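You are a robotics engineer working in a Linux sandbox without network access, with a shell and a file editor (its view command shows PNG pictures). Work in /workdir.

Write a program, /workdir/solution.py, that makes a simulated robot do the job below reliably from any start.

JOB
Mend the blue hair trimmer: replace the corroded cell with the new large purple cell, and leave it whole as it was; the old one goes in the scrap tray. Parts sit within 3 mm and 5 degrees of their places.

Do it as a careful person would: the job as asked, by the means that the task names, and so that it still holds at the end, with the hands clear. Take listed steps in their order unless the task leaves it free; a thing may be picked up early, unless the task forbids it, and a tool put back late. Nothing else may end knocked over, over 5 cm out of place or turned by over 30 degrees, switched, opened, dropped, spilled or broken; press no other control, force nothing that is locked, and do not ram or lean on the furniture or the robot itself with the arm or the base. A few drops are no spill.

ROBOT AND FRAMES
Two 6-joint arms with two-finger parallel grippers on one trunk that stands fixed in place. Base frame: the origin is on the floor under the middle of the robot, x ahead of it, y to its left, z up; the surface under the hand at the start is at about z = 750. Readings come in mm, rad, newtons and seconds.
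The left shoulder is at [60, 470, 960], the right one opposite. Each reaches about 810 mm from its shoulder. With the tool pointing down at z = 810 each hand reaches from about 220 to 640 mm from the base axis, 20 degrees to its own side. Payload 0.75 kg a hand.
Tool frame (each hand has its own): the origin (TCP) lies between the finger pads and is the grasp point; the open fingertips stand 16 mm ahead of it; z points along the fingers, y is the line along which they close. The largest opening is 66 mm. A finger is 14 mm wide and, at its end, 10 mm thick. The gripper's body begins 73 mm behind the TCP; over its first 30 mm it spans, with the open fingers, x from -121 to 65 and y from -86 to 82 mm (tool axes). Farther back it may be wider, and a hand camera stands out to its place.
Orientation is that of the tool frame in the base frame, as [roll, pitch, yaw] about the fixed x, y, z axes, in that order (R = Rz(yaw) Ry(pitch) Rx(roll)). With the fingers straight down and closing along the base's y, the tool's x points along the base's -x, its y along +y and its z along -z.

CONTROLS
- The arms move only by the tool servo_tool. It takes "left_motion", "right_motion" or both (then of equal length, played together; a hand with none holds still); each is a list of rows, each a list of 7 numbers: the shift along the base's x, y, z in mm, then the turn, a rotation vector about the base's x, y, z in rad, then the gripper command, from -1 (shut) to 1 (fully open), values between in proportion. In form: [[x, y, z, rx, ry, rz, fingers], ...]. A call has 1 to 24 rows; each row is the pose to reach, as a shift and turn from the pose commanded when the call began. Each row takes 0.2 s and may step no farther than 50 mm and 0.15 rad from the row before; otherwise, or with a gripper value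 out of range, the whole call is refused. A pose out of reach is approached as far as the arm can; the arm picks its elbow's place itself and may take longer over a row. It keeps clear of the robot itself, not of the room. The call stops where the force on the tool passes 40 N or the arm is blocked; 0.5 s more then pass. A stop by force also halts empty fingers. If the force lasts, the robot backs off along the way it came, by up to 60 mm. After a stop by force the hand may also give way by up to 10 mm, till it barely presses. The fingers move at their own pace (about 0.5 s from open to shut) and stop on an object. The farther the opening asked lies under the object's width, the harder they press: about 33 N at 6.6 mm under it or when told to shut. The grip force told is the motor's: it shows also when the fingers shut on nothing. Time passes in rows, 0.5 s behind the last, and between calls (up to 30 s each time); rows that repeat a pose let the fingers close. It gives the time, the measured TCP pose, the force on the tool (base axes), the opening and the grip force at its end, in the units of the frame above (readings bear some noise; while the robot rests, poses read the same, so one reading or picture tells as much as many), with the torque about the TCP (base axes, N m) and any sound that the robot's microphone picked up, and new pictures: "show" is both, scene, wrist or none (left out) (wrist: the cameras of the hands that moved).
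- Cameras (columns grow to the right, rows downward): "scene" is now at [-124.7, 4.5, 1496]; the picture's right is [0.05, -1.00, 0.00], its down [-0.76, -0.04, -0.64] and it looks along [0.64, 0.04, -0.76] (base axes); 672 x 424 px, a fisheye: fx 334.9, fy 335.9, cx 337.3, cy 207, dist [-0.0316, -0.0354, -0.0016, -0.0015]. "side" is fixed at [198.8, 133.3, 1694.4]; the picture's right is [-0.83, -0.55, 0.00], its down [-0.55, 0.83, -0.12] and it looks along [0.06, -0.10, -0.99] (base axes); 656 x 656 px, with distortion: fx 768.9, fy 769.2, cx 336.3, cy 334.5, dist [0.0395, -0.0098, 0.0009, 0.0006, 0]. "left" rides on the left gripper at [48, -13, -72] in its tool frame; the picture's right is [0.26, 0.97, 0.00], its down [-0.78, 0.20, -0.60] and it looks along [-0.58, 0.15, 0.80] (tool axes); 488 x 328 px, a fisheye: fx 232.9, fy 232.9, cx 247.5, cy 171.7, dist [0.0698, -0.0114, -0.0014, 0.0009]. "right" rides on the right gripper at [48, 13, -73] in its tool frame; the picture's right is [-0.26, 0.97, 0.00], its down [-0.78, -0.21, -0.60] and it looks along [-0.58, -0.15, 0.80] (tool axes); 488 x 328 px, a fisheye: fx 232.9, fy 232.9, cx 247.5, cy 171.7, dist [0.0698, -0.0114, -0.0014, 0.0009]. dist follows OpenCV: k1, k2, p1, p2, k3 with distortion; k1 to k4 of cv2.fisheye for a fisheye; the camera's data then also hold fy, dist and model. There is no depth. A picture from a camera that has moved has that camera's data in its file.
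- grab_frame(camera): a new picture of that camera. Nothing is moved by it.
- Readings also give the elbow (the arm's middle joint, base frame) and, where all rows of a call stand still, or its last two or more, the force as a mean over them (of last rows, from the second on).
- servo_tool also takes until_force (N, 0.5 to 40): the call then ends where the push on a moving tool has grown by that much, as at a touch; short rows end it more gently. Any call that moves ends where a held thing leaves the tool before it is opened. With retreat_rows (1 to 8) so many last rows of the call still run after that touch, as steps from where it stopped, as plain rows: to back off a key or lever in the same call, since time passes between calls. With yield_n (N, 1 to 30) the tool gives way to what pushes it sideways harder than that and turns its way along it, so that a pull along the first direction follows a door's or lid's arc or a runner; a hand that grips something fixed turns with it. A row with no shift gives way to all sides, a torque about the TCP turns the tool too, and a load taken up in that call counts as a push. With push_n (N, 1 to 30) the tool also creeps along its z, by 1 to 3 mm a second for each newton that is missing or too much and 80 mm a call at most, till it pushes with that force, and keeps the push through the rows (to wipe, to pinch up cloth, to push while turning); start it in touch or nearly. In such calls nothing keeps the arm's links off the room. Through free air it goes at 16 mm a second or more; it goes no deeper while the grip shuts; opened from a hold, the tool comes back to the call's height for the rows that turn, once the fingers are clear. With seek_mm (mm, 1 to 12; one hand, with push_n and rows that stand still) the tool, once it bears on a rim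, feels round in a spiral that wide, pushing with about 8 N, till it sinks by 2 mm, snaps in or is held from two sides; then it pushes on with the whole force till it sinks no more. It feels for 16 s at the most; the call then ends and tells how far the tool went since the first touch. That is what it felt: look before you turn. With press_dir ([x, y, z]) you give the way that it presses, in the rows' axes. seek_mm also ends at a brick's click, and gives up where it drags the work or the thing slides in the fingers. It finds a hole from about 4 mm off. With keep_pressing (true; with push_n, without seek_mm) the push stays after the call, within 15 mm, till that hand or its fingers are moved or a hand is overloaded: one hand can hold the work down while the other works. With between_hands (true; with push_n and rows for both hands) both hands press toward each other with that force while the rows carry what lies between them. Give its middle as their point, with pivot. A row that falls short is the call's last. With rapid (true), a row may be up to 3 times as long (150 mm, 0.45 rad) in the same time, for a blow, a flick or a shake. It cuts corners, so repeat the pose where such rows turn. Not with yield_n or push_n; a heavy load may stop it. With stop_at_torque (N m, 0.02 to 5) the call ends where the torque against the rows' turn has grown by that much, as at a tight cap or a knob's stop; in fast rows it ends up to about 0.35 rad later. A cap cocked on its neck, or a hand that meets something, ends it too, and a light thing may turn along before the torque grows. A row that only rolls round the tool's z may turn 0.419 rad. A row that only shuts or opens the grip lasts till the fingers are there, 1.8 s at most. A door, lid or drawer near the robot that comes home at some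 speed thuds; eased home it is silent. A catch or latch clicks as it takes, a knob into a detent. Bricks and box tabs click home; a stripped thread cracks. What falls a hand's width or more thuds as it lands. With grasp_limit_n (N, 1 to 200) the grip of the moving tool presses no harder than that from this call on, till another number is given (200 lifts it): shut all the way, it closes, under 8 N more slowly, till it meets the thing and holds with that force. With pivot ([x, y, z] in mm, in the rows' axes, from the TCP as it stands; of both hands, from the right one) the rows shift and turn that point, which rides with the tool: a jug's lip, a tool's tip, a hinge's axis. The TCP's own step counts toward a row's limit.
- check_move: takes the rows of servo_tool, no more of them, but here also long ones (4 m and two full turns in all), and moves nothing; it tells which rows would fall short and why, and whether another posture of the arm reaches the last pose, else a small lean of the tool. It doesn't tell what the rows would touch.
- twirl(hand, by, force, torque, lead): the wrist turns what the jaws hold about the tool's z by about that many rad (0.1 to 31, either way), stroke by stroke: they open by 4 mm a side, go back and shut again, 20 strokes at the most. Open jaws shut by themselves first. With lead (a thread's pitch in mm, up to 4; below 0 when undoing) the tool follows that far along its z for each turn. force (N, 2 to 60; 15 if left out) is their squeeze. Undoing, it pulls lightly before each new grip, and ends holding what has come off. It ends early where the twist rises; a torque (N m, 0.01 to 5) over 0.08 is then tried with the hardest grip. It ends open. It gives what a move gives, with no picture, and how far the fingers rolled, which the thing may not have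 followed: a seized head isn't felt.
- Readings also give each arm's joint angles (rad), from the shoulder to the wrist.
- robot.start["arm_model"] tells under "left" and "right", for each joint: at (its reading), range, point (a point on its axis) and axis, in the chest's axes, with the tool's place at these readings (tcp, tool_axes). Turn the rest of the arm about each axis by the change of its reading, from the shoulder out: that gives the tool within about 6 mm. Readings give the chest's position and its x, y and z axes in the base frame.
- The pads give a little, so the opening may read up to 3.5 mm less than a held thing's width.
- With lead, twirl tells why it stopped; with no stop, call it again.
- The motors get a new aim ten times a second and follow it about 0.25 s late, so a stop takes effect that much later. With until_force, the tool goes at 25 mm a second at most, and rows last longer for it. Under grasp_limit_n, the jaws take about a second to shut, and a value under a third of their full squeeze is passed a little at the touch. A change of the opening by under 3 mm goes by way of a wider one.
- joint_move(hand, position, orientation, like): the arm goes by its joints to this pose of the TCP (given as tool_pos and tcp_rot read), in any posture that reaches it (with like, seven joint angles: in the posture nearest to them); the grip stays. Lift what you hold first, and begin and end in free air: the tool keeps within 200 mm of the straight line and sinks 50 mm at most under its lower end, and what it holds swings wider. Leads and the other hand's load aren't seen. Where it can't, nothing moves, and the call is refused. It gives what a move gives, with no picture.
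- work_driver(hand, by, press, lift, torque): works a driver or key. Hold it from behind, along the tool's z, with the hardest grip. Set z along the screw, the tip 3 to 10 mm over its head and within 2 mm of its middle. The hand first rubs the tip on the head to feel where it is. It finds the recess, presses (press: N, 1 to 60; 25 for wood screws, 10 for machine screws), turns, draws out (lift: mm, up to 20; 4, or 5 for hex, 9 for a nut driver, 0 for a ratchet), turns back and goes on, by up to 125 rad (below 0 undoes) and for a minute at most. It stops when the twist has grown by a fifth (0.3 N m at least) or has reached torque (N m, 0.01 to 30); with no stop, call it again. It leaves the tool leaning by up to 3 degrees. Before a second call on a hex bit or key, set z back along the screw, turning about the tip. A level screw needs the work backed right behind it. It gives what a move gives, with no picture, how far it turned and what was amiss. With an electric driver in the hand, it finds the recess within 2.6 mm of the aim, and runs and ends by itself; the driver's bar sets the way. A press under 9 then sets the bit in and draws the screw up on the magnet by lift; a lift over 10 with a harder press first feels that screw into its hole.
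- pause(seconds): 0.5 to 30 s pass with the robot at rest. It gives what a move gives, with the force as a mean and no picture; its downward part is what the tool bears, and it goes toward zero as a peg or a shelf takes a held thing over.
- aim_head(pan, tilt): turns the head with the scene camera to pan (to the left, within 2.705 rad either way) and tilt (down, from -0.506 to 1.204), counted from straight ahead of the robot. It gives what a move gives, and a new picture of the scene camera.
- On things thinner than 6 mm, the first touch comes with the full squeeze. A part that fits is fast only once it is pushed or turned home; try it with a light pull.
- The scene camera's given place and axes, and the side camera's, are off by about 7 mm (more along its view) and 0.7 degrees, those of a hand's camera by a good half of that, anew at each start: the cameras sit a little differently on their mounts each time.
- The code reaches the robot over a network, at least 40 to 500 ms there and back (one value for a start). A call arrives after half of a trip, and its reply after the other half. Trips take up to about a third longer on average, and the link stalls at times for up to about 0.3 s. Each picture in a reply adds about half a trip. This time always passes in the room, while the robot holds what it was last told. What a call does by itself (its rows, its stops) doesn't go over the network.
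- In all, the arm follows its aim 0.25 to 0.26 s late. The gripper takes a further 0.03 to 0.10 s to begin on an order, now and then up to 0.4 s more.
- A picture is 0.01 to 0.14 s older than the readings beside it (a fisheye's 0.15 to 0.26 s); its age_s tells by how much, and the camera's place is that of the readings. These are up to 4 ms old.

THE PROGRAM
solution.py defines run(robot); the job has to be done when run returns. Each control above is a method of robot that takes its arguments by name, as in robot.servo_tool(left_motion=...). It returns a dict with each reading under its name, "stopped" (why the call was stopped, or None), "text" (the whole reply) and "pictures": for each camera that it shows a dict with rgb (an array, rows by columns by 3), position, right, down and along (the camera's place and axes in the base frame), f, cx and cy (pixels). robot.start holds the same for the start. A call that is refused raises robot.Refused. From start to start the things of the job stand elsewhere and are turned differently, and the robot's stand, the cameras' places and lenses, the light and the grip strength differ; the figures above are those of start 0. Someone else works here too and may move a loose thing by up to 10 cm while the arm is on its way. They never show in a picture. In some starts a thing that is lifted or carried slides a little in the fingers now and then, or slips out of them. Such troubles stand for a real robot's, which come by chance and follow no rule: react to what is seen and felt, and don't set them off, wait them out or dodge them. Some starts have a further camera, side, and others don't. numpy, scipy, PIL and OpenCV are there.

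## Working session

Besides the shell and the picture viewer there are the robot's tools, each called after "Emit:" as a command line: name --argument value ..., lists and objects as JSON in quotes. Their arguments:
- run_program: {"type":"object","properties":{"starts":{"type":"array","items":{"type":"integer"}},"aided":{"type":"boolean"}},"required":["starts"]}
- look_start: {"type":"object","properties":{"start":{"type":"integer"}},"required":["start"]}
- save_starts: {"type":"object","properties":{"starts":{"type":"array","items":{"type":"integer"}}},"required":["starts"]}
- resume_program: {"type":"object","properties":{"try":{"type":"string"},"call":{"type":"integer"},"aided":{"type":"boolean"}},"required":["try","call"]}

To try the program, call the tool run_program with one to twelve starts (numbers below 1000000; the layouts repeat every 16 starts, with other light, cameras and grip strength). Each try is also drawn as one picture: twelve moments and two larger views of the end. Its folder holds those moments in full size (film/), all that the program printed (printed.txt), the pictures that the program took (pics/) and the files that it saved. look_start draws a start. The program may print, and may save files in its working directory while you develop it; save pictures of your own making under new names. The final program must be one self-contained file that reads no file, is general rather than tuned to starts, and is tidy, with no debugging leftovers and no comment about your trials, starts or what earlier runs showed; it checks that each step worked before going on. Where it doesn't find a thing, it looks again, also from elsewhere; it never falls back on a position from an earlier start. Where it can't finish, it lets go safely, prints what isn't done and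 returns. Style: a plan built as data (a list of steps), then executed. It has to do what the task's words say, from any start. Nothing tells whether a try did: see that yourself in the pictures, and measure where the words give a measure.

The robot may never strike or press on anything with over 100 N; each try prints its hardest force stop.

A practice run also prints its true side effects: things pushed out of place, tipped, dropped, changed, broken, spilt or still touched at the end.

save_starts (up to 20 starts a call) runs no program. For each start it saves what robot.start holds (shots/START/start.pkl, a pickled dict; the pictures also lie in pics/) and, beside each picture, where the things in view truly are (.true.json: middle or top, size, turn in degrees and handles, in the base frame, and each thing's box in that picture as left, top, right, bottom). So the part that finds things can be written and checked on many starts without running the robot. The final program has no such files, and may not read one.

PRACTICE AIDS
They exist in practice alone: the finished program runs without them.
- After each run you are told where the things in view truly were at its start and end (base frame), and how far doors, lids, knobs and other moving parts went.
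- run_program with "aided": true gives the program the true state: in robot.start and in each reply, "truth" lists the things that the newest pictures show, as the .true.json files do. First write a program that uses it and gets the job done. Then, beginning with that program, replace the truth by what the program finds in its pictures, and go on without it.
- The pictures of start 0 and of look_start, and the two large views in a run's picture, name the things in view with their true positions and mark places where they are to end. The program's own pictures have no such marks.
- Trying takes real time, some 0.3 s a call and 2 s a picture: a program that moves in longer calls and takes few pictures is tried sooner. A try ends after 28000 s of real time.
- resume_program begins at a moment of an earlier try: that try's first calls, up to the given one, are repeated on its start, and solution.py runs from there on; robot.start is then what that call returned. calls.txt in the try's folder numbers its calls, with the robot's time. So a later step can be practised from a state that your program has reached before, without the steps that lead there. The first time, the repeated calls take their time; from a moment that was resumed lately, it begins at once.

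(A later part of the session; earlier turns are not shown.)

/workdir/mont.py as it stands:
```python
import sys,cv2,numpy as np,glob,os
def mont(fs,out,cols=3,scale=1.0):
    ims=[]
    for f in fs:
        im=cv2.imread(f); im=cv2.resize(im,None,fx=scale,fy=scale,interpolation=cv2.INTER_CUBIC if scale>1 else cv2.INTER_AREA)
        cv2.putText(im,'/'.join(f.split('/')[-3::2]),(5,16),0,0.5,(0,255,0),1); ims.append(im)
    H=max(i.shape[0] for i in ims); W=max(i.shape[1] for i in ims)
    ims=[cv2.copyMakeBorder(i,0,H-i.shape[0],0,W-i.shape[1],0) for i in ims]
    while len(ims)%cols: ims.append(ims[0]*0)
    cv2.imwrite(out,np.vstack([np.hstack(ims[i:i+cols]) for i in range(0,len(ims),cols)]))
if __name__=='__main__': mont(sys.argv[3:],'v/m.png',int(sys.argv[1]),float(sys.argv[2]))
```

Emit:
run_program --starts '[108,109,110,111,112,113,114,115,116,117,118,119]'

```text
start 108: the program ran to its end; ended at 413 s after 277 calls; force stops 0; side effects: none; picture: runs/047_start108/film.png
truly, at the start (base frame, mm): large trimmer shell middle [405.0, 95.0, 764.0], turned -118.0 degrees; large purple cell middle [296.0, 244.0, 759.0], turned 116.0 degrees; blue trimmer cover middle [397.0, 80.0, 769.0], turned -118.0 degrees; scrap tray top [380.0, -135.0, 754.0], turned -90.0 degrees; new parts tray middle [375.0, 270.0, 756.0], turned -90.0 degrees; scrap tray middle [380.0, -135.0, 762.0], turned -90.0 degrees; cell charger plug middle [625.0, 377.0, 806.0], turned 0.0 degrees; cell charger cord middle [634.0, 285.0, 757.0]; charger button middle [658.0, 170.0, 775.0], slid to -0.0 (shut 0.0, open 1.0); battery cell middle [605.0, 54.0, 759.0], turned -180.0 degrees; cell charger middle [670.0, 140.0, 768.0], turned -90.0 degrees; battery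 cell middle [605.0, -30.0, 759.0], turned -180.0 degrees; battery cell middle [605.0, 12.0, 759.0], turned -180.0 degrees; flux brush middle [568.0, -203.0, 754.0], turned -92.0 degrees; spare cell tray middle [605.0, 10.0, 754.0], turned 90.0 degrees
truly, at the end (base frame, mm): large trimmer shell middle [410.0, 96.0, 764.0], turned -120.0 degrees; large purple cell middle [384.0, 50.0, 763.0], turned -121.0 degrees; blue trimmer cover middle [402.0, 81.0, 769.0], turned -120.0 degrees; corroded cell middle [385.0, -134.0, 763.0], turned 90.0 degrees; scrap tray top [380.0, -135.0, 754.0], turned -90.0 degrees; new parts tray middle [375.0, 270.0, 756.0], turned -90.0 degrees; scrap tray middle [380.0, -135.0, 762.0], turned -90.0 degrees; stubby screwdriver middle [568.0, -360.0, 766.0], turned 95.0 degrees; contact cleaner nozzle middle [634.0, -466.0, 964.0], slid to -0.0 (shut 0.0, open 3.0); cell charger plug middle [625.0, 377.0, 806.0], turned 0.0 degrees; contact cleaner can middle [634.0, -458.0, 853.0], turned 90.0 degrees; flux brush middle [568.0, -203.0, 754.0], turned -92.0 degrees; clear tape roll middle [632.0, -398.0, 762.0], turned 90.0 degrees; computer mouse middle [635.0, -300.0, 772.0], turned 174.0 degrees; cell charger cord middle [634.0, 285.0, 757.0]; stiff cleaning brush middle [572.0, -632.0, 754.0], turned 93.0 degrees
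truly, parts that move: charger button slides from 0 (shut) to 1 (open) mm: -0 at the start, -0 to -0 on the way, -0 at the end; contact cleaner nozzle slides from 0 (shut) to 3 (open) mm: -0 at the start, -0 to -0 on the way, -0 at the end; cell charger spring contact slides from -1 (shut) to 2 (open) mm: -0.6 at the start, -0.6 to -0.6 on the way, -0.6 at the end; soldering iron button slides from 0 (shut) to 1 (open) mm: -0 at the start, -0 to -0 on the way, -0 at the end
Done: the trimmer has its new cell and is closed; the corroded cell is in the scrap tray.

start 109: the program ran to its end; ended at 413 s after 214 calls; force stops 0; side effects: none; picture: runs/047_start109/film.png
truly, at the start (base frame, mm): large trimmer shell middle [388.0, -22.0, 764.0], turned -84.0 degrees; large purple cell middle [314.0, -13.0, 759.0], turned -111.0 degrees; blue trimmer cover middle [390.0, -40.0, 769.0], turned -84.0 degrees; scrap tray top [380.0, -235.0, 754.0], turned -90.0 degrees; new parts tray middle [375.0, 170.0, 756.0], turned -90.0 degrees; scrap tray middle [380.0, -235.0, 762.0], turned -90.0 degrees; battery cell middle [605.0, -46.0, 759.0], turned -180.0 degrees; battery cell middle [605.0, -88.0, 759.0], turned -180.0 degrees; cell charger plug middle [625.0, 277.0, 806.0], turned 0.0 degrees; cell charger cord middle [634.0, 185.0, 757.0]; spare cell tray middle [605.0, -90.0, 754.0], turned 90.0 degrees; cell charger middle [670.0, 40.0, 768.0], turned -90.0 degrees; battery cell middle [605.0, -130.0, 759.0], turned -180.0 degrees; flux brush middle [568.0, -303.0, 754.0], turned -92.0 degrees
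truly, at the end (base frame, mm): large trimmer shell middle [389.0, -26.0, 764.0], turned -86.0 degrees; large trimmer motor middle [387.0, 6.0, 763.0], turned -86.0 degrees; switch board middle [389.0, -29.0, 764.0], turned -86.0 degrees; large purple cell middle [392.0, -78.0, 763.0], turned -86.0 degrees; blue trimmer cover middle [390.0, -43.0, 769.0], turned -86.0 degrees; corroded cell middle [380.0, -234.0, 763.0], turned -90.0 degrees; scrap tray top [380.0, -235.0, 754.0], turned -90.0 degrees; scrap tray middle [380.0, -235.0, 762.0], turned -90.0 degrees; new parts tray middle [375.0, 170.0, 756.0], turned -90.0 degrees; stubby screwdriver middle [568.0, -460.0, 766.0], turned 95.0 degrees; flux brush middle [568.0, -303.0, 754.0], turned -92.0 degrees; contact cleaner nozzle middle [634.0, -566.0, 964.0], slid to -0.0 (shut 0.0, open 3.0); cell charger plug middle [625.0, 277.0, 806.0], turned 0.0 degrees; contact cleaner can middle [634.0, -558.0, 853.0], turned 90.0 degrees; computer mouse middle [635.0, -400.0, 772.0], turned 174.0 degrees; clear tape roll middle [632.0, -498.0, 762.0], turned 90.0 degrees
truly, parts that move: contact cleaner nozzle slides from 0 (shut) to 3 (open) mm: -0 at the start, -0 to -0 on the way, -0 at the end; charger button slides from 0 (shut) to 1 (open) mm: -0 at the start, -0 to -0 on the way, -0 at the end; cell charger spring contact slides from -1 (shut) to 2 (open) mm: -0.6 at the start, -0.6 to -0.6 on the way, -0.6 at the end; cell tester spring contact slides from -1 (shut) to 2 (open) mm: -0.6 at the start, -0.6 to -0.6 on the way, -0.6 at the end
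Done: the trimmer has its new cell and is closed; the corroded cell is in the scrap tray.

start 110: the program ran to its end; ended at 355 s after 216 calls; force stops 0; side effects: none; picture: runs/047_start110/film.png
truly, at the start (base frame, mm): large trimmer shell middle [427.0, 5.0, 764.0], turned -103.0 degrees; large purple cell middle [542.0, -110.0, 759.0], turned 77.0 degrees; blue trimmer cover middle [423.0, -12.0, 769.0], turned -103.0 degrees; scrap tray top [430.0, -235.0, 754.0], turned -90.0 degrees; new parts tray middle [425.0, 170.0, 756.0], turned -90.0 degrees; scrap tray middle [430.0, -235.0, 762.0], turned -90.0 degrees
truly, at the end (base frame, mm): large trimmer shell middle [418.0, 15.0, 764.0], turned -109.0 degrees; large trimmer motor middle [428.0, 45.0, 763.0], turned -109.0 degrees; switch board middle [417.0, 12.0, 764.0], turned -109.0 degrees; large purple cell middle [401.0, -35.0, 763.0], turned -108.0 degrees; blue trimmer cover middle [413.0, -1.0, 769.0], turned -109.0 degrees; corroded cell middle [433.0, -234.0, 763.0], turned -90.0 degrees; scrap tray top [431.0, -235.0, 754.0], turned -90.0 degrees; scrap tray middle [431.0, -235.0, 762.0], turned -90.0 degrees; new parts tray middle [425.0, 170.0, 756.0], turned -90.0 degrees; stubby screwdriver middle [618.0, -460.0, 766.0], turned 95.0 degrees; flux brush middle [618.0, -303.0, 754.0], turned -92.0 degrees
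truly, parts that move: contact cleaner nozzle slides from 0 (shut) to 3 (open) mm: -0 at the start, -0 to -0 on the way, -0 at the end; charger button slides from 0 (shut) to 1 (open) mm: -0 at the start, -0 to -0 on the way, -0 at the end
Done: the trimmer has its new cell and is closed; the corroded cell is in the scrap tray.

start 111: the program ran to its end; ended at 694 s after 374 calls; force stops 0; side effects: none; picture: runs/047_start111/film.png
truly, at the start (base frame, mm): large trimmer shell middle [400.0, 100.0, 764.0], turned -38.0 degrees; large purple cell middle [281.0, 388.0, 759.0], turned 149.0 degrees; blue trimmer cover middle [414.0, 89.0, 769.0], turned -38.0 degrees; scrap tray top [308.0, -48.0, 754.0], turned -179.0 degrees; cell charger plug middle [575.0, 377.0, 806.0], turned 0.0 degrees; new parts tray middle [325.0, 270.0, 756.0], turned -90.0 degrees; cell charger cord middle [584.0, 285.0, 757.0]; scrap tray middle [308.0, -48.0, 762.0], turned -179.0 degrees; cell charger middle [620.0, 140.0, 768.0], turned -90.0 degrees; battery cell middle [555.0, 54.0, 759.0], turned 180.0 degrees; battery cell middle [555.0, 12.0, 759.0], turned 180.0 degrees; battery cell middle [555.0, -30.0, 759.0], turned 180.0 degrees; spare cell tray middle [555.0, 10.0, 754.0], turned 90.0 degrees; flux brush middle [518.0, -203.0, 754.0], turned -92.0 degrees; brass wool pot middle [584.0, -118.0, 766.0], turned 90.0 degrees; microfibre cloth middle [807.0, 302.0, 753.0]
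truly, at the end (base frame, mm): large trimmer shell middle [400.0, 102.0, 764.0], turned -37.0 degrees; large purple cell middle [442.0, 71.0, 763.0], turned -38.0 degrees; blue trimmer cover middle [413.0, 92.0, 769.0], turned -37.0 degrees; corroded cell middle [310.0, -48.0, 763.0], turned 0.0 degrees; scrap tray top [308.0, -48.0, 754.0], turned -179.0 degrees; new parts tray middle [325.0, 270.0, 756.0], turned -90.0 degrees; stubby screwdriver middle [518.0, -360.0, 766.0], turned 95.0 degrees; contact cleaner nozzle middle [584.0, -466.0, 964.0], slid to -0.0 (shut 0.0, open 3.0); cell charger plug middle [575.0, 377.0, 806.0], turned 0.0 degrees; contact cleaner can middle [584.0, -458.0, 853.0], turned 90.0 degrees; clear tape roll middle [582.0, -398.0, 762.0], turned 90.0 degrees; flux brush middle [518.0, -203.0, 754.0], turned -92.0 degrees; computer mouse middle [585.0, -300.0, 772.0], turned 174.0 degrees; cell charger cord middle [584.0, 285.0, 757.0]; scrap tray middle [308.0, -48.0, 762.0], turned -179.0 degrees; flux tin lid middle [584.0, -198.0, 768.0], turned 90.0 degrees
truly, parts that move: contact cleaner nozzle slides from 0 (shut) to 3 (open) mm: -0 at the start, -0 to -0 on the way, -0 at the end; charger button slides from 0 (shut) to 1 (open) mm: -0 at the start, -0 to -0 on the way, -0 at the end; cell charger spring contact slides from -1 (shut) to 2 (open) mm: -0.6 at the start, -0.6 to -0.6 on the way, -0.6 at the end; cell tester spring contact slides from -1 (shut) to 2 (open) mm: -0.6 at the start, -0.6 to -0.6 on the way, -0.6 at the end; soldering iron button slides from 0 (shut) to 1 (open) mm: -0 at the start, -0 to -0 on the way, -0 at the end
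Trouble: the cover doesn't come off
Trouble: the cover lies elsewhere
Done: the trimmer has its new cell and is closed; the corroded cell is in the scrap tray.

start 112: the program ran to its end; ended at 524 s after 285 calls; force stops 0; side effects: none; picture: runs/047_start112/film.png
truly, at the start (base frame, mm): large trimmer shell middle [416.0, 158.0, 764.0], turned -58.0 degrees; large purple cell middle [294.0, 191.0, 759.0], turned 111.0 degrees; blue trimmer cover middle [425.0, 144.0, 769.0], turned -58.0 degrees; scrap tray top [313.0, -21.0, 754.0], turned 107.0 degrees; scrap tray middle [313.0, -21.0, 762.0], turned 107.0 degrees; new parts tray middle [325.0, 320.0, 756.0], turned -90.0 degrees; cell charger plug middle [575.0, 427.0, 806.0], turned 0.0 degrees; battery cell middle [555.0, 20.0, 759.0], turned 180.0 degrees; battery cell middle [555.0, 62.0, 759.0], turned 180.0 degrees; spare cell tray middle [555.0, 60.0, 754.0], turned 90.0 degrees; cell charger cord middle [584.0, 335.0, 757.0]; battery cell middle [555.0, 104.0, 759.0], turned 180.0 degrees; flux brush middle [518.0, -153.0, 754.0], turned -92.0 degrees; brass wool pot middle [584.0, -68.0, 766.0], turned 90.0 degrees; flux tin lid middle [584.0, -148.0, 768.0], turned 90.0 degrees; flux tin middle [584.0, -148.0, 761.0], turned 90.0 degrees
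truly, at the end (base frame, mm): large trimmer shell middle [412.0, 158.0, 764.0], turned -59.0 degrees; large purple cell middle [439.0, 113.0, 763.0], turned -60.0 degrees; blue trimmer cover middle [421.0, 143.0, 769.0], turned -59.0 degrees; corroded cell middle [312.0, -19.0, 763.0], turned 105.0 degrees; scrap tray top [313.0, -21.0, 754.0], turned 107.0 degrees; new parts tray middle [325.0, 320.0, 756.0], turned -90.0 degrees; contact cleaner nozzle middle [584.0, -416.0, 964.0], slid to -0.0 (shut 0.0, open 3.0); stubby screwdriver middle [518.0, -310.0, 766.0], turned 95.0 degrees; contact cleaner can middle [584.0, -408.0, 853.0], turned 90.0 degrees; cell charger plug middle [575.0, 427.0, 806.0], turned 0.0 degrees; clear tape roll middle [582.0, -348.0, 762.0], turned 90.0 degrees; stiff cleaning brush middle [522.0, -582.0, 754.0], turned 93.0 degrees; cell charger cord middle [584.0, 335.0, 757.0]; computer mouse middle [585.0, -250.0, 772.0], turned 174.0 degrees; flux brush middle [518.0, -153.0, 754.0], turned -92.0 degrees; thermal pad blister pack middle [620.0, -485.0, 756.0], turned 78.0 degrees
truly, parts that move: soldering iron button slides from 0 (shut) to 1 (open) mm: -0 at the start, -0 to -0 on the way, -0 at the end; contact cleaner nozzle slides from 0 (shut) to 3 (open) mm: -0 at the start, -0 to -0 on the way, -0 at the end; charger button slides from 0 (shut) to 1 (open) mm: -0 at the start, -0 to -0 on the way, -0 at the end; cell tester spring contact slides from -1 (shut) to 2 (open) mm: -0.6 at the start, -0.6 to -0.6 on the way, -0.6 at the end; cell charger spring contact slides from -1 (shut) to 2 (open) mm: -0.6 at the start, -0.6 to -0.6 on the way, -0.6 at the end
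Trouble: the cover lies elsewhere
Done: the trimmer has its new cell and is closed; the corroded cell is in the scrap tray.

start 113: the program ran to its end; ended at 2261 s after 799 calls; force stops 0; side effects: none; picture: runs/047_start113/film.png
truly, at the start (base frame, mm): large trimmer shell middle [475.0, 71.0, 764.0], turned -90.0 degrees; large purple cell middle [374.0, 96.0, 759.0], turned 171.0 degrees; blue trimmer cover middle [475.0, 54.0, 769.0], turned -90.0 degrees; scrap tray top [380.0, -185.0, 754.0], turned -90.0 degrees; scrap tray middle [380.0, -185.0, 762.0], turned -90.0 degrees; new parts tray middle [375.0, 220.0, 756.0], turned -90.0 degrees; flux brush middle [568.0, -253.0, 754.0], turned -92.0 degrees; battery cell middle [605.0, -80.0, 759.0], turned 180.0 degrees; battery cell middle [605.0, -38.0, 759.0], turned 180.0 degrees; spare cell tray middle [605.0, -40.0, 754.0], turned 90.0 degrees; brass wool pot middle [634.0, -168.0, 766.0], turned 90.0 degrees; battery cell middle [605.0, 4.0, 759.0], turned 180.0 degrees; flux tin lid middle [634.0, -248.0, 768.0], turned 90.0 degrees; flux tin middle [634.0, -248.0, 761.0], turned 90.0 degrees; cell charger plug middle [625.0, 327.0, 806.0], turned 0.0 degrees; cell charger cord middle [634.0, 235.0, 757.0]
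truly, at the end (base frame, mm): large trimmer shell middle [367.0, 87.0, 764.0], turned -106.0 degrees; large purple cell middle [352.0, 36.0, 763.0], turned -107.0 degrees; blue trimmer cover middle [362.0, 70.0, 769.0], turned -106.0 degrees; corroded cell middle [383.0, -184.0, 763.0], turned 90.0 degrees; scrap tray top [380.0, -185.0, 754.0], turned -90.0 degrees; new parts tray middle [375.0, 220.0, 756.0], turned -90.0 degrees; scrap tray middle [380.0, -185.0, 762.0], turned -90.0 degrees; stubby screwdriver middle [568.0, -410.0, 766.0], turned 95.0 degrees; contact cleaner nozzle middle [634.0, -516.0, 964.0], slid to -0.0 (shut 0.0, open 3.0); flux brush middle [568.0, -253.0, 754.0], turned -92.0 degrees; contact cleaner can middle [634.0, -508.0, 853.0], turned 90.0 degrees; cell charger plug middle [625.0, 327.0, 806.0], turned 0.0 degrees; computer mouse middle [635.0, -350.0, 772.0], turned 174.0 degrees; clear tape roll middle [632.0, -448.0, 762.0], turned 90.0 degrees; flux tin lid middle [634.0, -248.0, 768.0], turned 90.0 degrees; flux tin middle [634.0, -248.0, 761.0], turned 90.0 degrees
truly, parts that move: contact cleaner nozzle slides from 0 (shut) to 3 (open) mm: -0 at the start, -0 to -0 on the way, -0 at the end; charger button slides from 0 (shut) to 1 (open) mm: -0 at the start, -0 to -0 on the way, -0 at the end; cell charger spring contact slides from -1 (shut) to 2 (open) mm: -0.6 at the start, -0.6 to -0.6 on the way, -0.6 at the end; cell tester spring contact slides from -1 (shut) to 2 (open) mm: -0.6 at the start, -0.6 to -0.6 on the way, -0.6 at the end; soldering iron button slides from 0 (shut) to 1 (open) mm: -0 at the start, -0 to -0 on the way, -0 at the end
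Trouble: the trimmer isn't where it was
Trouble: the trimmer is nowhere to be seen
Trouble: the trimmer is nowhere to be seen
Trouble: the trimmer is nowhere to be seen
Trouble: the trimmer is nowhere to be seen
Trouble: the trimmer is nowhere to be seen
Trouble: the trimmer is nowhere to be seen
Not done: put the cover back on; put the trimmer back where it lay; take the hands clear

start 114: the program ran to its end; ended at 670 s after 342 calls; force stops 0; side effects: none; picture: runs/047_start114/film.png
truly, at the start (base frame, mm): large trimmer shell middle [459.0, 29.0, 764.0], turned -10.0 degrees; large purple cell middle [370.0, 303.0, 759.0], turned -55.0 degrees; blue trimmer cover middle [476.0, 26.0, 769.0], turned -10.0 degrees; scrap tray top [430.0, -185.0, 754.0], turned -90.0 degrees; new parts tray middle [425.0, 220.0, 756.0], turned -90.0 degrees; scrap tray middle [430.0, -185.0, 762.0], turned -90.0 degrees; cell charger plug middle [675.0, 327.0, 806.0], turned 0.0 degrees; cell charger cord middle [684.0, 235.0, 757.0]; battery cell middle [655.0, -80.0, 759.0], turned 180.0 degrees; battery cell middle [655.0, -38.0, 759.0], turned 180.0 degrees; flux brush middle [618.0, -253.0, 754.0], turned -92.0 degrees; spare cell tray middle [655.0, -40.0, 754.0], turned 90.0 degrees; battery cell middle [655.0, 4.0, 759.0], turned 180.0 degrees; charger button middle [708.0, 120.0, 775.0], slid to -0.0 (shut 0.0, open 1.0); brass wool pot middle [684.0, -168.0, 766.0], turned 90.0 degrees; cell charger middle [720.0, 90.0, 768.0], turned -90.0 degrees
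truly, at the end (base frame, mm): large trimmer shell middle [457.0, 33.0, 764.0], turned -12.0 degrees; large purple cell middle [508.0, 22.0, 763.0], turned -13.0 degrees; blue trimmer cover middle [474.0, 29.0, 769.0], turned -12.0 degrees; corroded cell middle [435.0, -183.0, 763.0], turned 89.0 degrees; scrap tray top [430.0, -185.0, 754.0], turned -90.0 degrees; new parts tray middle [425.0, 220.0, 756.0], turned -90.0 degrees; scrap tray middle [430.0, -185.0, 762.0], turned -90.0 degrees; stubby screwdriver middle [618.0, -410.0, 766.0], turned 95.0 degrees; flux brush middle [618.0, -253.0, 754.0], turned -92.0 degrees; contact cleaner nozzle middle [684.0, -516.0, 964.0], slid to -0.0 (shut 0.0, open 3.0); cell charger plug middle [675.0, 327.0, 806.0], turned 0.0 degrees; contact cleaner can middle [684.0, -508.0, 853.0], turned 90.0 degrees
truly, parts that move: charger button slides from 0 (shut) to 1 (open) mm: -0 at the start, -0 to -0 on the way, -0 at the end; contact cleaner nozzle slides from 0 (shut) to 3 (open) mm: -0 at the start, -0 to -0 on the way, -0 at the end; cell charger spring contact slides from -1 (shut) to 2 (open) mm: -0.6 at the start, -0.6 to -0.6 on the way, -0.6 at the end; soldering iron button slides from 0 (shut) to 1 (open) mm: -0 at the start, -0 to -0 on the way, -0 at the end
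Done: the trimmer has its new cell and is closed; the corroded cell is in the scrap tray.

start 115: the program ran to its end; ended at 476 s after 266 calls; force stops 0; side effects: none; picture: runs/047_start115/film.png
truly, at the start (base frame, mm): large trimmer shell middle [363.0, 41.0, 764.0], turned -57.0 degrees; large purple cell middle [230.0, 123.0, 759.0], turned 3.0 degrees; blue trimmer cover middle [373.0, 27.0, 769.0], turned -57.0 degrees; scrap tray top [280.0, -185.0, 754.0], turned -90.0 degrees; scrap tray middle [280.0, -185.0, 762.0], turned -90.0 degrees; cell charger plug middle [525.0, 327.0, 806.0], turned 0.0 degrees; cell charger cord middle [534.0, 235.0, 757.0]; new parts tray middle [275.0, 220.0, 756.0], turned -90.0 degrees; charger button middle [558.0, 120.0, 775.0], slid to -0.0 (shut 0.0, open 1.0); battery cell middle [505.0, -80.0, 759.0], turned 180.0 degrees; flux brush middle [468.0, -253.0, 754.0], turned -92.0 degrees; battery cell middle [505.0, -38.0, 759.0], turned 180.0 degrees; brass wool pot middle [534.0, -168.0, 766.0], turned 90.0 degrees; spare cell tray middle [505.0, -40.0, 754.0], turned 90.0 degrees; cell charger middle [570.0, 90.0, 768.0], turned -90.0 degrees; flux tin lid middle [534.0, -248.0, 768.0], turned 90.0 degrees
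truly, at the end (base frame, mm): large trimmer shell middle [364.0, 45.0, 764.0], turned -56.0 degrees; large trimmer motor middle [346.0, 71.0, 763.0], turned -56.0 degrees; switch board middle [366.0, 42.0, 764.0], turned -56.0 degrees; large purple cell middle [394.0, 1.0, 763.0], turned -56.0 degrees; blue trimmer cover middle [374.0, 31.0, 769.0], turned -56.0 degrees; corroded cell middle [284.0, -183.0, 763.0], turned -69.0 degrees; scrap tray top [280.0, -185.0, 754.0], turned -90.0 degrees; new parts tray middle [275.0, 220.0, 756.0], turned -90.0 degrees; stubby screwdriver middle [468.0, -410.0, 766.0], turned 95.0 degrees; contact cleaner nozzle middle [534.0, -516.0, 964.0], slid to -0.0 (shut 0.0, open 3.0); scrap tray middle [280.0, -185.0, 762.0], turned -90.0 degrees; cell charger plug middle [525.0, 327.0, 806.0], turned 0.0 degrees; contact cleaner can middle [534.0, -508.0, 853.0], turned 90.0 degrees; flux brush middle [468.0, -253.0, 754.0], turned -92.0 degrees; computer mouse middle [535.0, -350.0, 772.0], turned 174.0 degrees; clear tape roll middle [532.0, -448.0, 762.0], turned 90.0 degrees
truly, parts that move: charger button slides from 0 (shut) to 1 (open) mm: -0 at the start, -0 to -0 on the way, -0 at the end; combination pliers handle turns from 0 (shut) to 28 (open) degrees: 0 at the start, 0 to 0 on the way, 0 at the end; contact cleaner nozzle slides from 0 (shut) to 3 (open) mm: -0 at the start, -0 to -0 on the way, -0 at the end; cell charger spring contact slides from -1 (shut) to 2 (open) mm: -0.6 at the start, -0.6 to -0.6 on the way, -0.6 at the end; cell tester spring contact slides from -1 (shut) to 2 (open) mm: -0.6 at the start, -0.6 to -0.6 on the way, -0.6 at the end; soldering iron button slides from 0 (shut) to 1 (open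) mm: -0 at the start, -0 to -0 on the way, -0 at the end
Done: the trimmer has its new cell and is closed; the corroded cell is in the scrap tray.

start 116: the program ran to its end; ended at 361 s after 205 calls; force stops 0; side effects: none; picture: runs/047_start116/film.png
truly, at the start (base frame, mm): large trimmer shell middle [353.0, 22.0, 764.0], turned -104.0 degrees; large purple cell middle [251.0, -60.0, 759.0], turned 76.0 degrees; blue trimmer cover middle [349.0, 5.0, 769.0], turned -104.0 degrees; scrap tray top [280.0, -185.0, 754.0], turned -90.0 degrees; scrap tray middle [280.0, -185.0, 762.0], turned -90.0 degrees; flux brush middle [468.0, -253.0, 754.0], turned -92.0 degrees; brass wool pot middle [534.0, -168.0, 766.0], turned 90.0 degrees; flux tin lid middle [534.0, -248.0, 768.0], turned 90.0 degrees; battery cell middle [505.0, -80.0, 759.0], turned 180.0 degrees; flux tin middle [534.0, -248.0, 761.0], turned 90.0 degrees; battery cell middle [505.0, -38.0, 759.0], turned 180.0 degrees; spare cell tray middle [505.0, -40.0, 754.0], turned 90.0 degrees; cordless soldering iron middle [604.0, -200.0, 784.0], turned 90.0 degrees; computer mouse middle [535.0, -350.0, 772.0], turned 174.0 degrees; new parts tray middle [275.0, 220.0, 756.0], turned -90.0 degrees; battery cell middle [505.0, 4.0, 759.0], turned 180.0 degrees
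truly, at the end (base frame, mm): large trimmer shell middle [346.0, 24.0, 764.0], turned -106.0 degrees; large trimmer motor middle [355.0, 54.0, 763.0], turned -106.0 degrees; switch board middle [345.0, 21.0, 764.0], turned -106.0 degrees; large purple cell middle [331.0, -27.0, 763.0], turned -106.0 degrees; blue trimmer cover middle [341.0, 7.0, 769.0], turned -106.0 degrees; corroded cell middle [283.0, -182.0, 763.0], turned 70.0 degrees; scrap tray top [280.0, -185.0, 754.0], turned -90.0 degrees; new parts tray middle [275.0, 220.0, 756.0], turned -90.0 degrees; stubby screwdriver middle [468.0, -410.0, 766.0], turned 95.0 degrees; contact cleaner nozzle middle [534.0, -516.0, 964.0], slid to -0.0 (shut 0.0, open 3.0); scrap tray middle [280.0, -185.0, 762.0], turned -90.0 degrees; contact cleaner can middle [534.0, -508.0, 853.0], turned 90.0 degrees; cell charger plug middle [525.0, 327.0, 806.0], turned 0.0 degrees; flux brush middle [468.0, -253.0, 754.0], turned -92.0 degrees; clear tape roll middle [532.0, -448.0, 762.0], turned 90.0 degrees; computer mouse middle [535.0, -350.0, 772.0], turned 174.0 degrees
truly, parts that move: contact cleaner nozzle slides from 0 (shut) to 3 (open) mm: -0 at the start, -0 to -0 on the way, -0 at the end; charger button slides from 0 (shut) to 1 (open) mm: -0 at the start, -0 to -0 on the way, -0 at the end; cell charger spring contact slides from -1 (shut) to 2 (open) mm: -0.6 at the start, -0.6 to -0.6 on the way, -0.6 at the end; cell tester spring contact slides from -1 (shut) to 2 (open) mm: -0.6 at the start, -0.6 to -0.6 on the way, -0.6 at the end
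Done: the trimmer has its new cell and is closed; the corroded cell is in the scrap tray.

start 117: the program ran to its end; ended at 442 s after 277 calls; force stops 0; side effects: none; picture: runs/047_start117/film.png
truly, at the start (base frame, mm): large trimmer shell middle [408.0, 15.0, 764.0], turned -118.0 degrees; large purple cell middle [364.0, 272.0, 759.0], turned 120.0 degrees; blue trimmer cover middle [400.0, 0.0, 769.0], turned -118.0 degrees; scrap tray top [421.0, -165.0, 754.0], turned 104.0 degrees; new parts tray middle [375.0, 170.0, 756.0], turned -90.0 degrees; cell charger plug middle [625.0, 277.0, 806.0], turned 0.0 degrees; cell charger cord middle [634.0, 185.0, 757.0]; scrap tray middle [421.0, -165.0, 762.0], turned 104.0 degrees; charger button middle [658.0, 70.0, 775.0], slid to -0.0 (shut 0.0, open 1.0); battery cell middle [605.0, -46.0, 759.0], turned 180.0 degrees; cell charger middle [670.0, 40.0, 768.0], turned -90.0 degrees; battery cell middle [605.0, -88.0, 759.0], turned 180.0 degrees; spare cell tray middle [605.0, -90.0, 754.0], turned 90.0 degrees; battery cell middle [605.0, -130.0, 759.0], turned 180.0 degrees
truly, at the end (base frame, mm): large trimmer shell middle [410.0, 14.0, 764.0], turned -119.0 degrees; large purple cell middle [385.0, -32.0, 763.0], turned -119.0 degrees; blue trimmer cover middle [402.0, -1.0, 769.0], turned -119.0 degrees; corroded cell middle [419.0, -164.0, 763.0], turned 104.0 degrees; scrap tray top [421.0, -165.0, 754.0], turned 104.0 degrees; new parts tray middle [375.0, 170.0, 756.0], turned -90.0 degrees; scrap tray middle [421.0, -165.0, 762.0], turned 104.0 degrees; stubby screwdriver middle [568.0, -460.0, 766.0], turned 95.0 degrees; flux brush middle [568.0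, -303.0, 754.0], turned -92.0 degrees; contact cleaner nozzle middle [634.0, -566.0, 964.0], slid to -0.0 (shut 0.0, open 3.0); cell charger plug middle [625.0, 277.0, 806.0], turned 0.0 degrees; contact cleaner can middle [634.0, -558.0, 853.0], turned 90.0 degrees; computer mouse middle [635.0, -400.0, 772.0], turned 174.0 degrees; clear tape roll middle [632.0, -498.0, 762.0], turned 90.0 degrees; flux tin lid middle [634.0, -298.0, 768.0], turned 90.0 degrees; flux tin middle [634.0, -298.0, 761.0], turned 90.0 degrees
truly, parts that move: charger button slides from 0 (shut) to 1 (open) mm: -0 at the start, -0 to -0 on the way, -0 at the end; contact cleaner nozzle slides from 0 (shut) to 3 (open) mm: -0 at the start, -0 to -0 on the way, -0 at the end
Done: the trimmer has its new cell and is closed; the corroded cell is in the scrap tray.

start 118: the program ran to its end; ended at 694 s after 419 calls; force stops 0; side effects: none; picture: runs/047_start118/film.png
truly, at the start (base frame, mm): large trimmer shell middle [381.0, 90.0, 764.0], turned -63.0 degrees; large purple cell middle [368.0, 422.0, 759.0], turned 153.0 degrees; blue trimmer cover middle [389.0, 75.0, 769.0], turned -63.0 degrees; scrap tray top [330.0, -85.0, 754.0], turned -90.0 degrees; scrap tray middle [330.0, -85.0, 762.0], turned -90.0 degrees; flux brush middle [518.0, -153.0, 754.0], turned -92.0 degrees; battery cell middle [555.0, 20.0, 759.0], turned 180.0 degrees; new parts tray middle [325.0, 320.0, 756.0], turned -90.0 degrees; brass wool pot middle [584.0, -68.0, 766.0], turned 90.0 degrees; battery cell middle [555.0, 62.0, 759.0], turned 180.0 degrees; spare cell tray middle [555.0, 60.0, 754.0], turned 90.0 degrees; flux tin lid middle [584.0, -148.0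, 768.0], turned 90.0 degrees; battery cell middle [555.0, 104.0, 759.0], turned 180.0 degrees; flux tin middle [584.0, -148.0, 761.0], turned 90.0 degrees; soldering iron button middle [654.0, -118.0, 794.0], slid to -0.0 (shut 0.0, open 1.0); cordless soldering iron middle [654.0, -100.0, 784.0], turned 90.0 degrees
truly, at the end (base frame, mm): large trimmer shell middle [309.0, 125.0, 764.0], turned -97.0 degrees; large trimmer motor middle [313.0, 156.0, 763.0], turned -97.0 degrees; switch board middle [308.0, 122.0, 764.0], turned -97.0 degrees; large purple cell middle [302.0, 73.0, 763.0], turned -97.0 degrees; blue trimmer cover middle [439.0, -147.0, 760.0], turned -94.0 degrees; corroded cell middle [332.0, -82.0, 763.0], turned 90.0 degrees; scrap tray top [330.0, -85.0, 754.0], turned -90.0 degrees; new parts tray middle [325.0, 320.0, 756.0], turned -90.0 degrees; contact cleaner nozzle middle [584.0, -416.0, 964.0], slid to -0.0 (shut 0.0, open 3.0); stubby screwdriver middle [518.0, -310.0, 766.0], turned 95.0 degrees; contact cleaner can middle [584.0, -408.0, 853.0], turned 90.0 degrees; cell charger plug middle [575.0, 427.0, 806.0], turned 0.0 degrees; clear tape roll middle [582.0, -348.0, 762.0], turned 90.0 degrees; cell charger cord middle [584.0, 335.0, 757.0]; scrap tray middle [330.0, -85.0, 762.0], turned -90.0 degrees; computer mouse middle [585.0, -250.0, 772.0], turned 174.0 degrees
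truly, parts that move: soldering iron button slides from 0 (shut) to 1 (open) mm: -0 at the start, -0 to -0 on the way, -0 at the end; contact cleaner nozzle slides from 0 (shut) to 3 (open) mm: -0 at the start, -0 to -0 on the way, -0 at the end; charger button slides from 0 (shut) to 1 (open) mm: -0 at the start, -0 to -0 on the way, -0 at the end; cell charger spring contact slides from -1 (shut) to 2 (open) mm: -0.6 at the start, -0.6 to -0.6 on the way, -0.6 at the end
Trouble: the trimmer isn't where it was
Trouble: the trimmer isn't where it was
Trouble: the trimmer isn't where it was
Trouble: the trimmer isn't where it was
Trouble: the trimmer isn't where it was
Trouble: the trimmer isn't where it was
Not done: put the cover back on; put the trimmer back where it lay; take the hands clear

start 119: the program ran to its end; ended at 645 s after 299 calls; force stops 0; side effects: none; picture: runs/047_start119/film.png
truly, at the start (base frame, mm): large trimmer shell middle [357.0, 77.0, 764.0], turned -127.0 degrees; large purple cell middle [329.0, 199.0, 759.0], turned 11.0 degrees; blue trimmer cover middle [347.0, 63.0, 769.0], turned -127.0 degrees; scrap tray top [330.0, -135.0, 754.0], turned -90.0 degrees; new parts tray middle [325.0, 270.0, 756.0], turned -90.0 degrees; scrap tray middle [330.0, -135.0, 762.0], turned -90.0 degrees; cell charger plug middle [575.0, 377.0, 806.0], turned 0.0 degrees; cell charger cord middle [584.0, 285.0, 757.0]; battery cell middle [555.0, 54.0, 759.0], turned 180.0 degrees; cell charger middle [620.0, 140.0, 768.0], turned -90.0 degrees; battery cell middle [555.0, 12.0, 759.0], turned 180.0 degrees; spare cell tray middle [555.0, 10.0, 754.0], turned 90.0 degrees; battery cell middle [555.0, -30.0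, 759.0], turned 180.0 degrees; flux brush middle [518.0, -203.0, 754.0], turned -92.0 degrees; brass wool pot middle [584.0, -118.0, 766.0], turned 90.0 degrees; flux tin lid middle [584.0, -198.0, 768.0], turned 90.0 degrees
truly, at the end (base frame, mm): large trimmer shell middle [360.0, 84.0, 764.0], turned -128.0 degrees; large purple cell middle [328.0, 43.0, 764.0], turned -127.0 degrees; blue trimmer cover middle [350.0, 71.0, 769.0], turned -128.0 degrees; corroded cell middle [338.0, -132.0, 763.0], turned 89.0 degrees; scrap tray top [330.0, -135.0, 754.0], turned -90.0 degrees; new parts tray middle [325.0, 270.0, 756.0], turned -90.0 degrees; stubby screwdriver middle [518.0, -360.0, 766.0], turned 95.0 degrees; contact cleaner nozzle middle [584.0, -466.0, 964.0], slid to -0.0 (shut 0.0, open 3.0); contact cleaner can middle [584.0, -458.0, 853.0], turned 90.0 degrees; cell charger plug middle [575.0, 377.0, 806.0], turned 0.0 degrees; scrap tray middle [330.0, -135.0, 762.0], turned -90.0 degrees; clear tape roll middle [582.0, -398.0, 762.0], turned 90.0 degrees; flux brush middle [518.0, -203.0, 754.0], turned -92.0 degrees; computer mouse middle [585.0, -300.0, 772.0], turned 174.0 degrees; cell charger cord middle [584.0, 285.0, 757.0]; flux tin lid middle [584.0, -198.0, 768.0], turned 90.0 degrees
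truly, parts that move: contact cleaner nozzle slides from 0 (shut) to 3 (open) mm: -0 at the start, -0 to -0 on the way, -0 at the end; charger button slides from 0 (shut) to 1 (open) mm: -0 at the start, -0 to -0 on the way, -0 at the end; cell charger spring contact slides from -1 (shut) to 2 (open) mm: -0.6 at the start, -0.6 to -0.6 on the way, -0.6 at the end
Trouble: the trimmer isn't where it was
Trouble: the trimmer isn't where it was
Trouble: the trimmer isn't where it was
Done: the trimmer has its new cell and is closed; the corroded cell is in the scrap tray.
```

```bash
cd /workdir; ls runs/047_start113 runs/047_start113/pics | head -20; ls runs/047_start113/pics | wc -l; cat runs/047_start113/printed.txt; sed -n '170,262p' runs/047_start113/calls.txt | cut -c1-200; cat t46.py
```

```text
runs/047_start113:
calls.txt
film
film.png
pics
printed.txt
solution.py

runs/047_start113/pics:
000_left.json
000_left.png
000_right.json
000_right.png
000_scene.json
000_scene.png
000_side.json
000_side.png
003_scene.json
003_scene.png
004_scene.json
456
Trouble: the trimmer isn't where it was
Trouble: the trimmer is nowhere to be seen
Trouble: the trimmer is nowhere to be seen
Trouble: the trimmer is nowhere to be seen
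Trouble: the trimmer is nowhere to be seen
Trouble: the trimmer is nowhere to be seen
Trouble: the trimmer is nowhere to be seen
Not done: put the cover back on; put the trimmer back where it lay; take the hands clear
170 298.9 s servo_tool
171 300.1 s servo_tool
172 301.2 s servo_tool
173 302.8 s servo_tool
174 304.7 s servo_tool
175 305.0 s grab_frame
176 306.8 s servo_tool
177 307.1 s grab_frame
178 309.0 s servo_tool
179 310.2 s servo_tool
180 311.3 s servo_tool
181 312.5 s servo_tool
182 313.6 s servo_tool
183 315.2 s servo_tool
184 316.8 s servo_tool
185 318.7 s servo_tool
186 320.3 s servo_tool
187 320.5 s grab_frame
188 323.0 s servo_tool
189 324.3 s servo_tool
190 324.6 s grab_frame
191 326.7 s servo_tool
192 328.2 s servo_tool
193 328.5 s grab_frame
194 330.2 s servo_tool
195 331.4 s servo_tool
196 332.5 s servo_tool
197 333.7 s servo_tool
198 335.5 s servo_tool
199 335.8 s grab_frame
200 337.5 s servo_tool
201 338.7 s servo_tool
202 339.8 s servo_tool
203 341.4 s servo_tool
204 343.4 s servo_tool
205 343.6 s grab_frame
206 348.0 s servo_tool
207 349.4 s servo_tool
208 349.6 s grab_frame
209 352.2 s servo_tool
210 352.4 s grab_frame
211 354.5 s servo_tool
212 354.7 s grab_frame
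213 356.1 s servo_tool
214 357.2 s servo_tool
215 358.3 s servo_tool
216 359.4 s servo_tool
217 360.6 s servo_tool
218 361.8 s servo_tool
219 362.9 s servo_tool
220 364.1 s servo_tool
221 365.3 s servo_tool
222 366.4 s servo_tool
223 368.0 s servo_tool
224 369.5 s servo_tool
225 371.1 s servo_tool
226 372.9 s servo_tool
227 374.7 s servo_tool
228 376.2 s servo_tool
229 376.5 s grab_frame
230 380.4 s servo_tool
231 385.5 s servo_tool
232 386.4 s joint_move
233 391.8 s servo_tool
234 392.1 s grab_frame
235 394.2 s servo_tool
236 394.5 s grab_frame
237 396.3 s servo_tool
238 397.4 s servo_tool
239 398.6 s servo_tool
240 399.7 s servo_tool
241 400.9 s servo_tool
242 402.6 s servo_tool
243 402.8 s grab_frame
244 404.7 s servo_tool
245 405.8 s servo_tool
246 407.0 s servo_tool
247 408.5 s servo_tool
248 410.4 s servo_tool
249 410.7 s grab_frame
250 414.2 s servo_tool
251 416.0 s servo_tool
252 416.2 s grab_frame
253 426.1 s servo_tool
254 426.4 s grab_frame
255 429.9 s servo_tool
256 430.1 s grab_frame
257 431.5 s servo_tool
258 432.6 s servo_tool
259 433.7 s servo_tool
260 435.0 s servo_tool
261 436.1 s servo_tool
262 437.3 s servo_tool
from dev import *
import json
from PIL import Image
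def load(p):
    d=json.load(open(p+'.json')); d['rgb']=np.array(Image.open(p+'.png').convert('RGB')); v=View(d)
    if 'left' in p or 'right' in p:
        s=-1 if 'left' in p else 1
        ax=np.array([[-0.26*s,0.97,0],[-0.78,-0.2*s,-0.6],[-0.58,-0.15*s,0.8]]).T
        m=pose((48,13*s,-72),Rotation.from_matrix(ax).as_matrix())
        for f in finger_solids(66): v.hide(f,v.pose@inverse(m))
    return v
if __name__=='__main__':
    true=flat_pose(397,89-2.5,np.radians(-91),BENCH_Z); ims=[]
    for n in ('215_left','220_left','225_scene','227_left','229_left','247_left'):
        v=load('runs/042_start64/pics/'+n)
        print(n,[(*np.round(f[0][:2,3]).astype(int).tolist(),round(np.degrees(yaw_of(f[0])))) for f in sightings(v,LOADED)],end=' ')
        if 'scene' not in n:
            r=best_fit(v,LOADED.edges,inverse(v.pose)@true,(20,20,8,.05,.05,.1),lattice((20,20,12),(2,2,4)),np.radians([-7,-3.5,0,3.5,7])); print('%.2f'%r.share,(v.pose@r.seen)[:3,3])
        else: print()
        logs,shown=top_view(v,762); sl=np.s_[20:150,220:370]
        ims.append(np.vstack([np.exp(logs[sl])[...,::-1],255*likeness('grey',logs,shown)[sl][...,None].repeat(3,2)]))
    cv2.imwrite('v/m.png',cv2.resize(np.hstack(ims).clip(0,255).astype(np.uint8),None,fx=1.5,fy=1.5))
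```

```bash
cd /workdir; ls runs/047_start113/pics | grep png | sed -n 40,90p | tr '\n' ' '; echo; ls runs/047_start118/pics | grep png | sed -n '40,$p' | tr '\n' ' '; echo;  ls runs/047_start119/pics | grep png | sed -n '4,$p' | tr '\n' ' '
```

```text
225_left.png 232_left.png 238_left.png 241_left.png 244_left.png 246_left.png 264_left.png 270_right.png 272_right.png 279_right.png 285_right.png 289_right.png 291_right.png 293_right.png 314_right.png 316_right.png 321_right.png 329_right.png 335_left.png 338_scene.png 339_scene.png 340_scene.png 341_scene.png 344_left.png 348_scene.png 349_scene.png 351_left.png 354_left.png 360_right.png 364_left.png 367_left.png 371_left.png 374_left.png 376_left.png 380_left.png 383_right.png 388_left.png 394_right.png 396_right.png 399_right.png 402_right.png 406_left.png 410_right.png 413_left.png 415_left.png 418_left.png 423_left.png 426_scene.png 427_scene.png 428_scene.png 429_scene.png 
235_left.png 240_right.png 242_right.png 250_right.png 254_right.png 260_right.png 270_right.png 276_left.png 280_right.png 282_right.png 289_right.png 294_right.png 299_right.png 310_right.png 315_left.png 320_right.png 322_right.png 328_right.png 333_right.png 339_right.png 349_right.png 355_left.png 359_right.png 361_right.png 365_right.png 370_right.png 375_right.png 385_right.png 391_left.png 395_right.png 397_right.png 404_right.png 411_right.png 416_right.png 426_right.png 432_left.png 436_right.png 438_right.png 443_right.png 448_right.png 454_right.png 464_right.png 
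000_side.png 003_scene.png 004_scene.png 007_left.png 010_left.png 012_left.png 020_left.png 030_left.png 032_left.png 045_left.png 050_left.png 053_left.png 058_left.png 067_right.png 070_right.png 079_right.png 099_right.png 101_right.png 113_right.png 120_left.png 127_left.png 131_left.png 137_left.png 141_left.png 147_left.png 151_left.png 153_left.png 162_left.png 171_right.png 175_right.png 180_right.png 199_right.png 202_right.png 204_right.png 214_right.png 219_left.png 223_left.png 230_left.png 234_left.png 239_left.png 241_left.png 243_left.png 259_left.png 264_left.png 266_left.png 276_left.png 284_left.png 287_left.png 289_left.png 291_left.png 308_left.png 312_left.png 314_left.png 321_left.png 327_left.png 329_left.png 340_left.png 
```

```bash
cd /workdir; python mont.py 4 1.0 $(for f in 270_right 272_right 285_right 289_right 291_right 293_right 314_right 316_right 321_right 329_right 335_left 344_left; do echo runs/047_start113/pics/$f.png; done)
```

```text
(no output)
```

View /workdir/v/m.png

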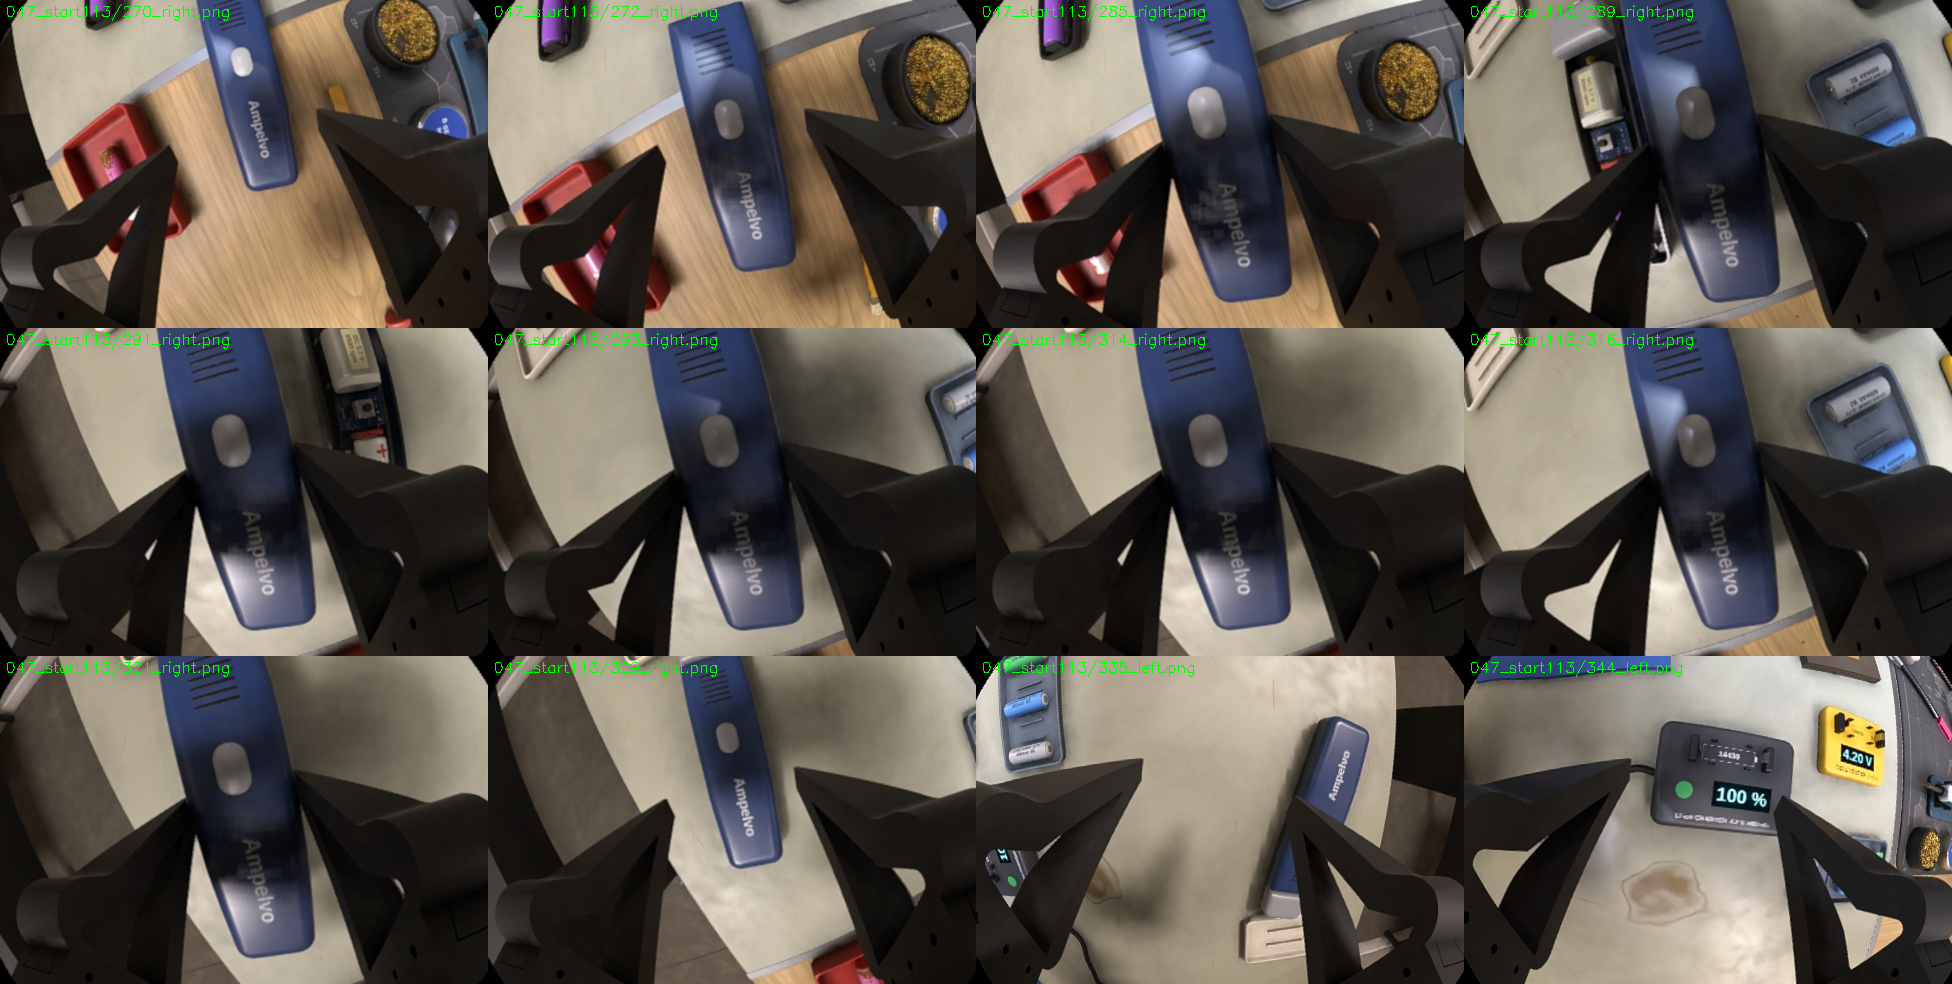

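```bash
cd /workdir; sed -n '255,285p' runs/047_start113/calls.txt | tr '\n' ';'; python mont.py 4 1.0 $(for f in 235_left 240_right 250_right 254_right 260_right 270_right 276_left 289_right 294_right 299_right 315_left 333_right; do echo runs/047_start118/pics/$f.png; done)
```

```text
255 429.9 s servo_tool;256 430.1 s grab_frame;257 431.5 s servo_tool;258 432.6 s servo_tool;259 433.7 s servo_tool;260 435.0 s servo_tool;261 436.1 s servo_tool;262 437.3 s servo_tool;263 438.4 s servo_tool;264 439.6 s servo_tool;265 440.8 s servo_tool;266 441.9 s servo_tool;267 443.1 s servo_tool;268 444.2 s servo_tool;269 445.8 s servo_tool;270 447.4 s servo_tool;271 448.9 s servo_tool;272 450.4 s servo_tool;273 452.2 s servo_tool;274 453.6 s servo_tool;275 455.3 s servo_tool;276 455.6 s grab_frame;277 460.4 s servo_tool;278 460.6 s grab_frame;279 466.6 s servo_tool;280 468.2 s servo_tool;281 471.4 s servo_tool;282 471.7 s grab_frame;283 473.6 s servo_tool;284 474.8 s servo_tool;285 476.0 s servo_tool;
```

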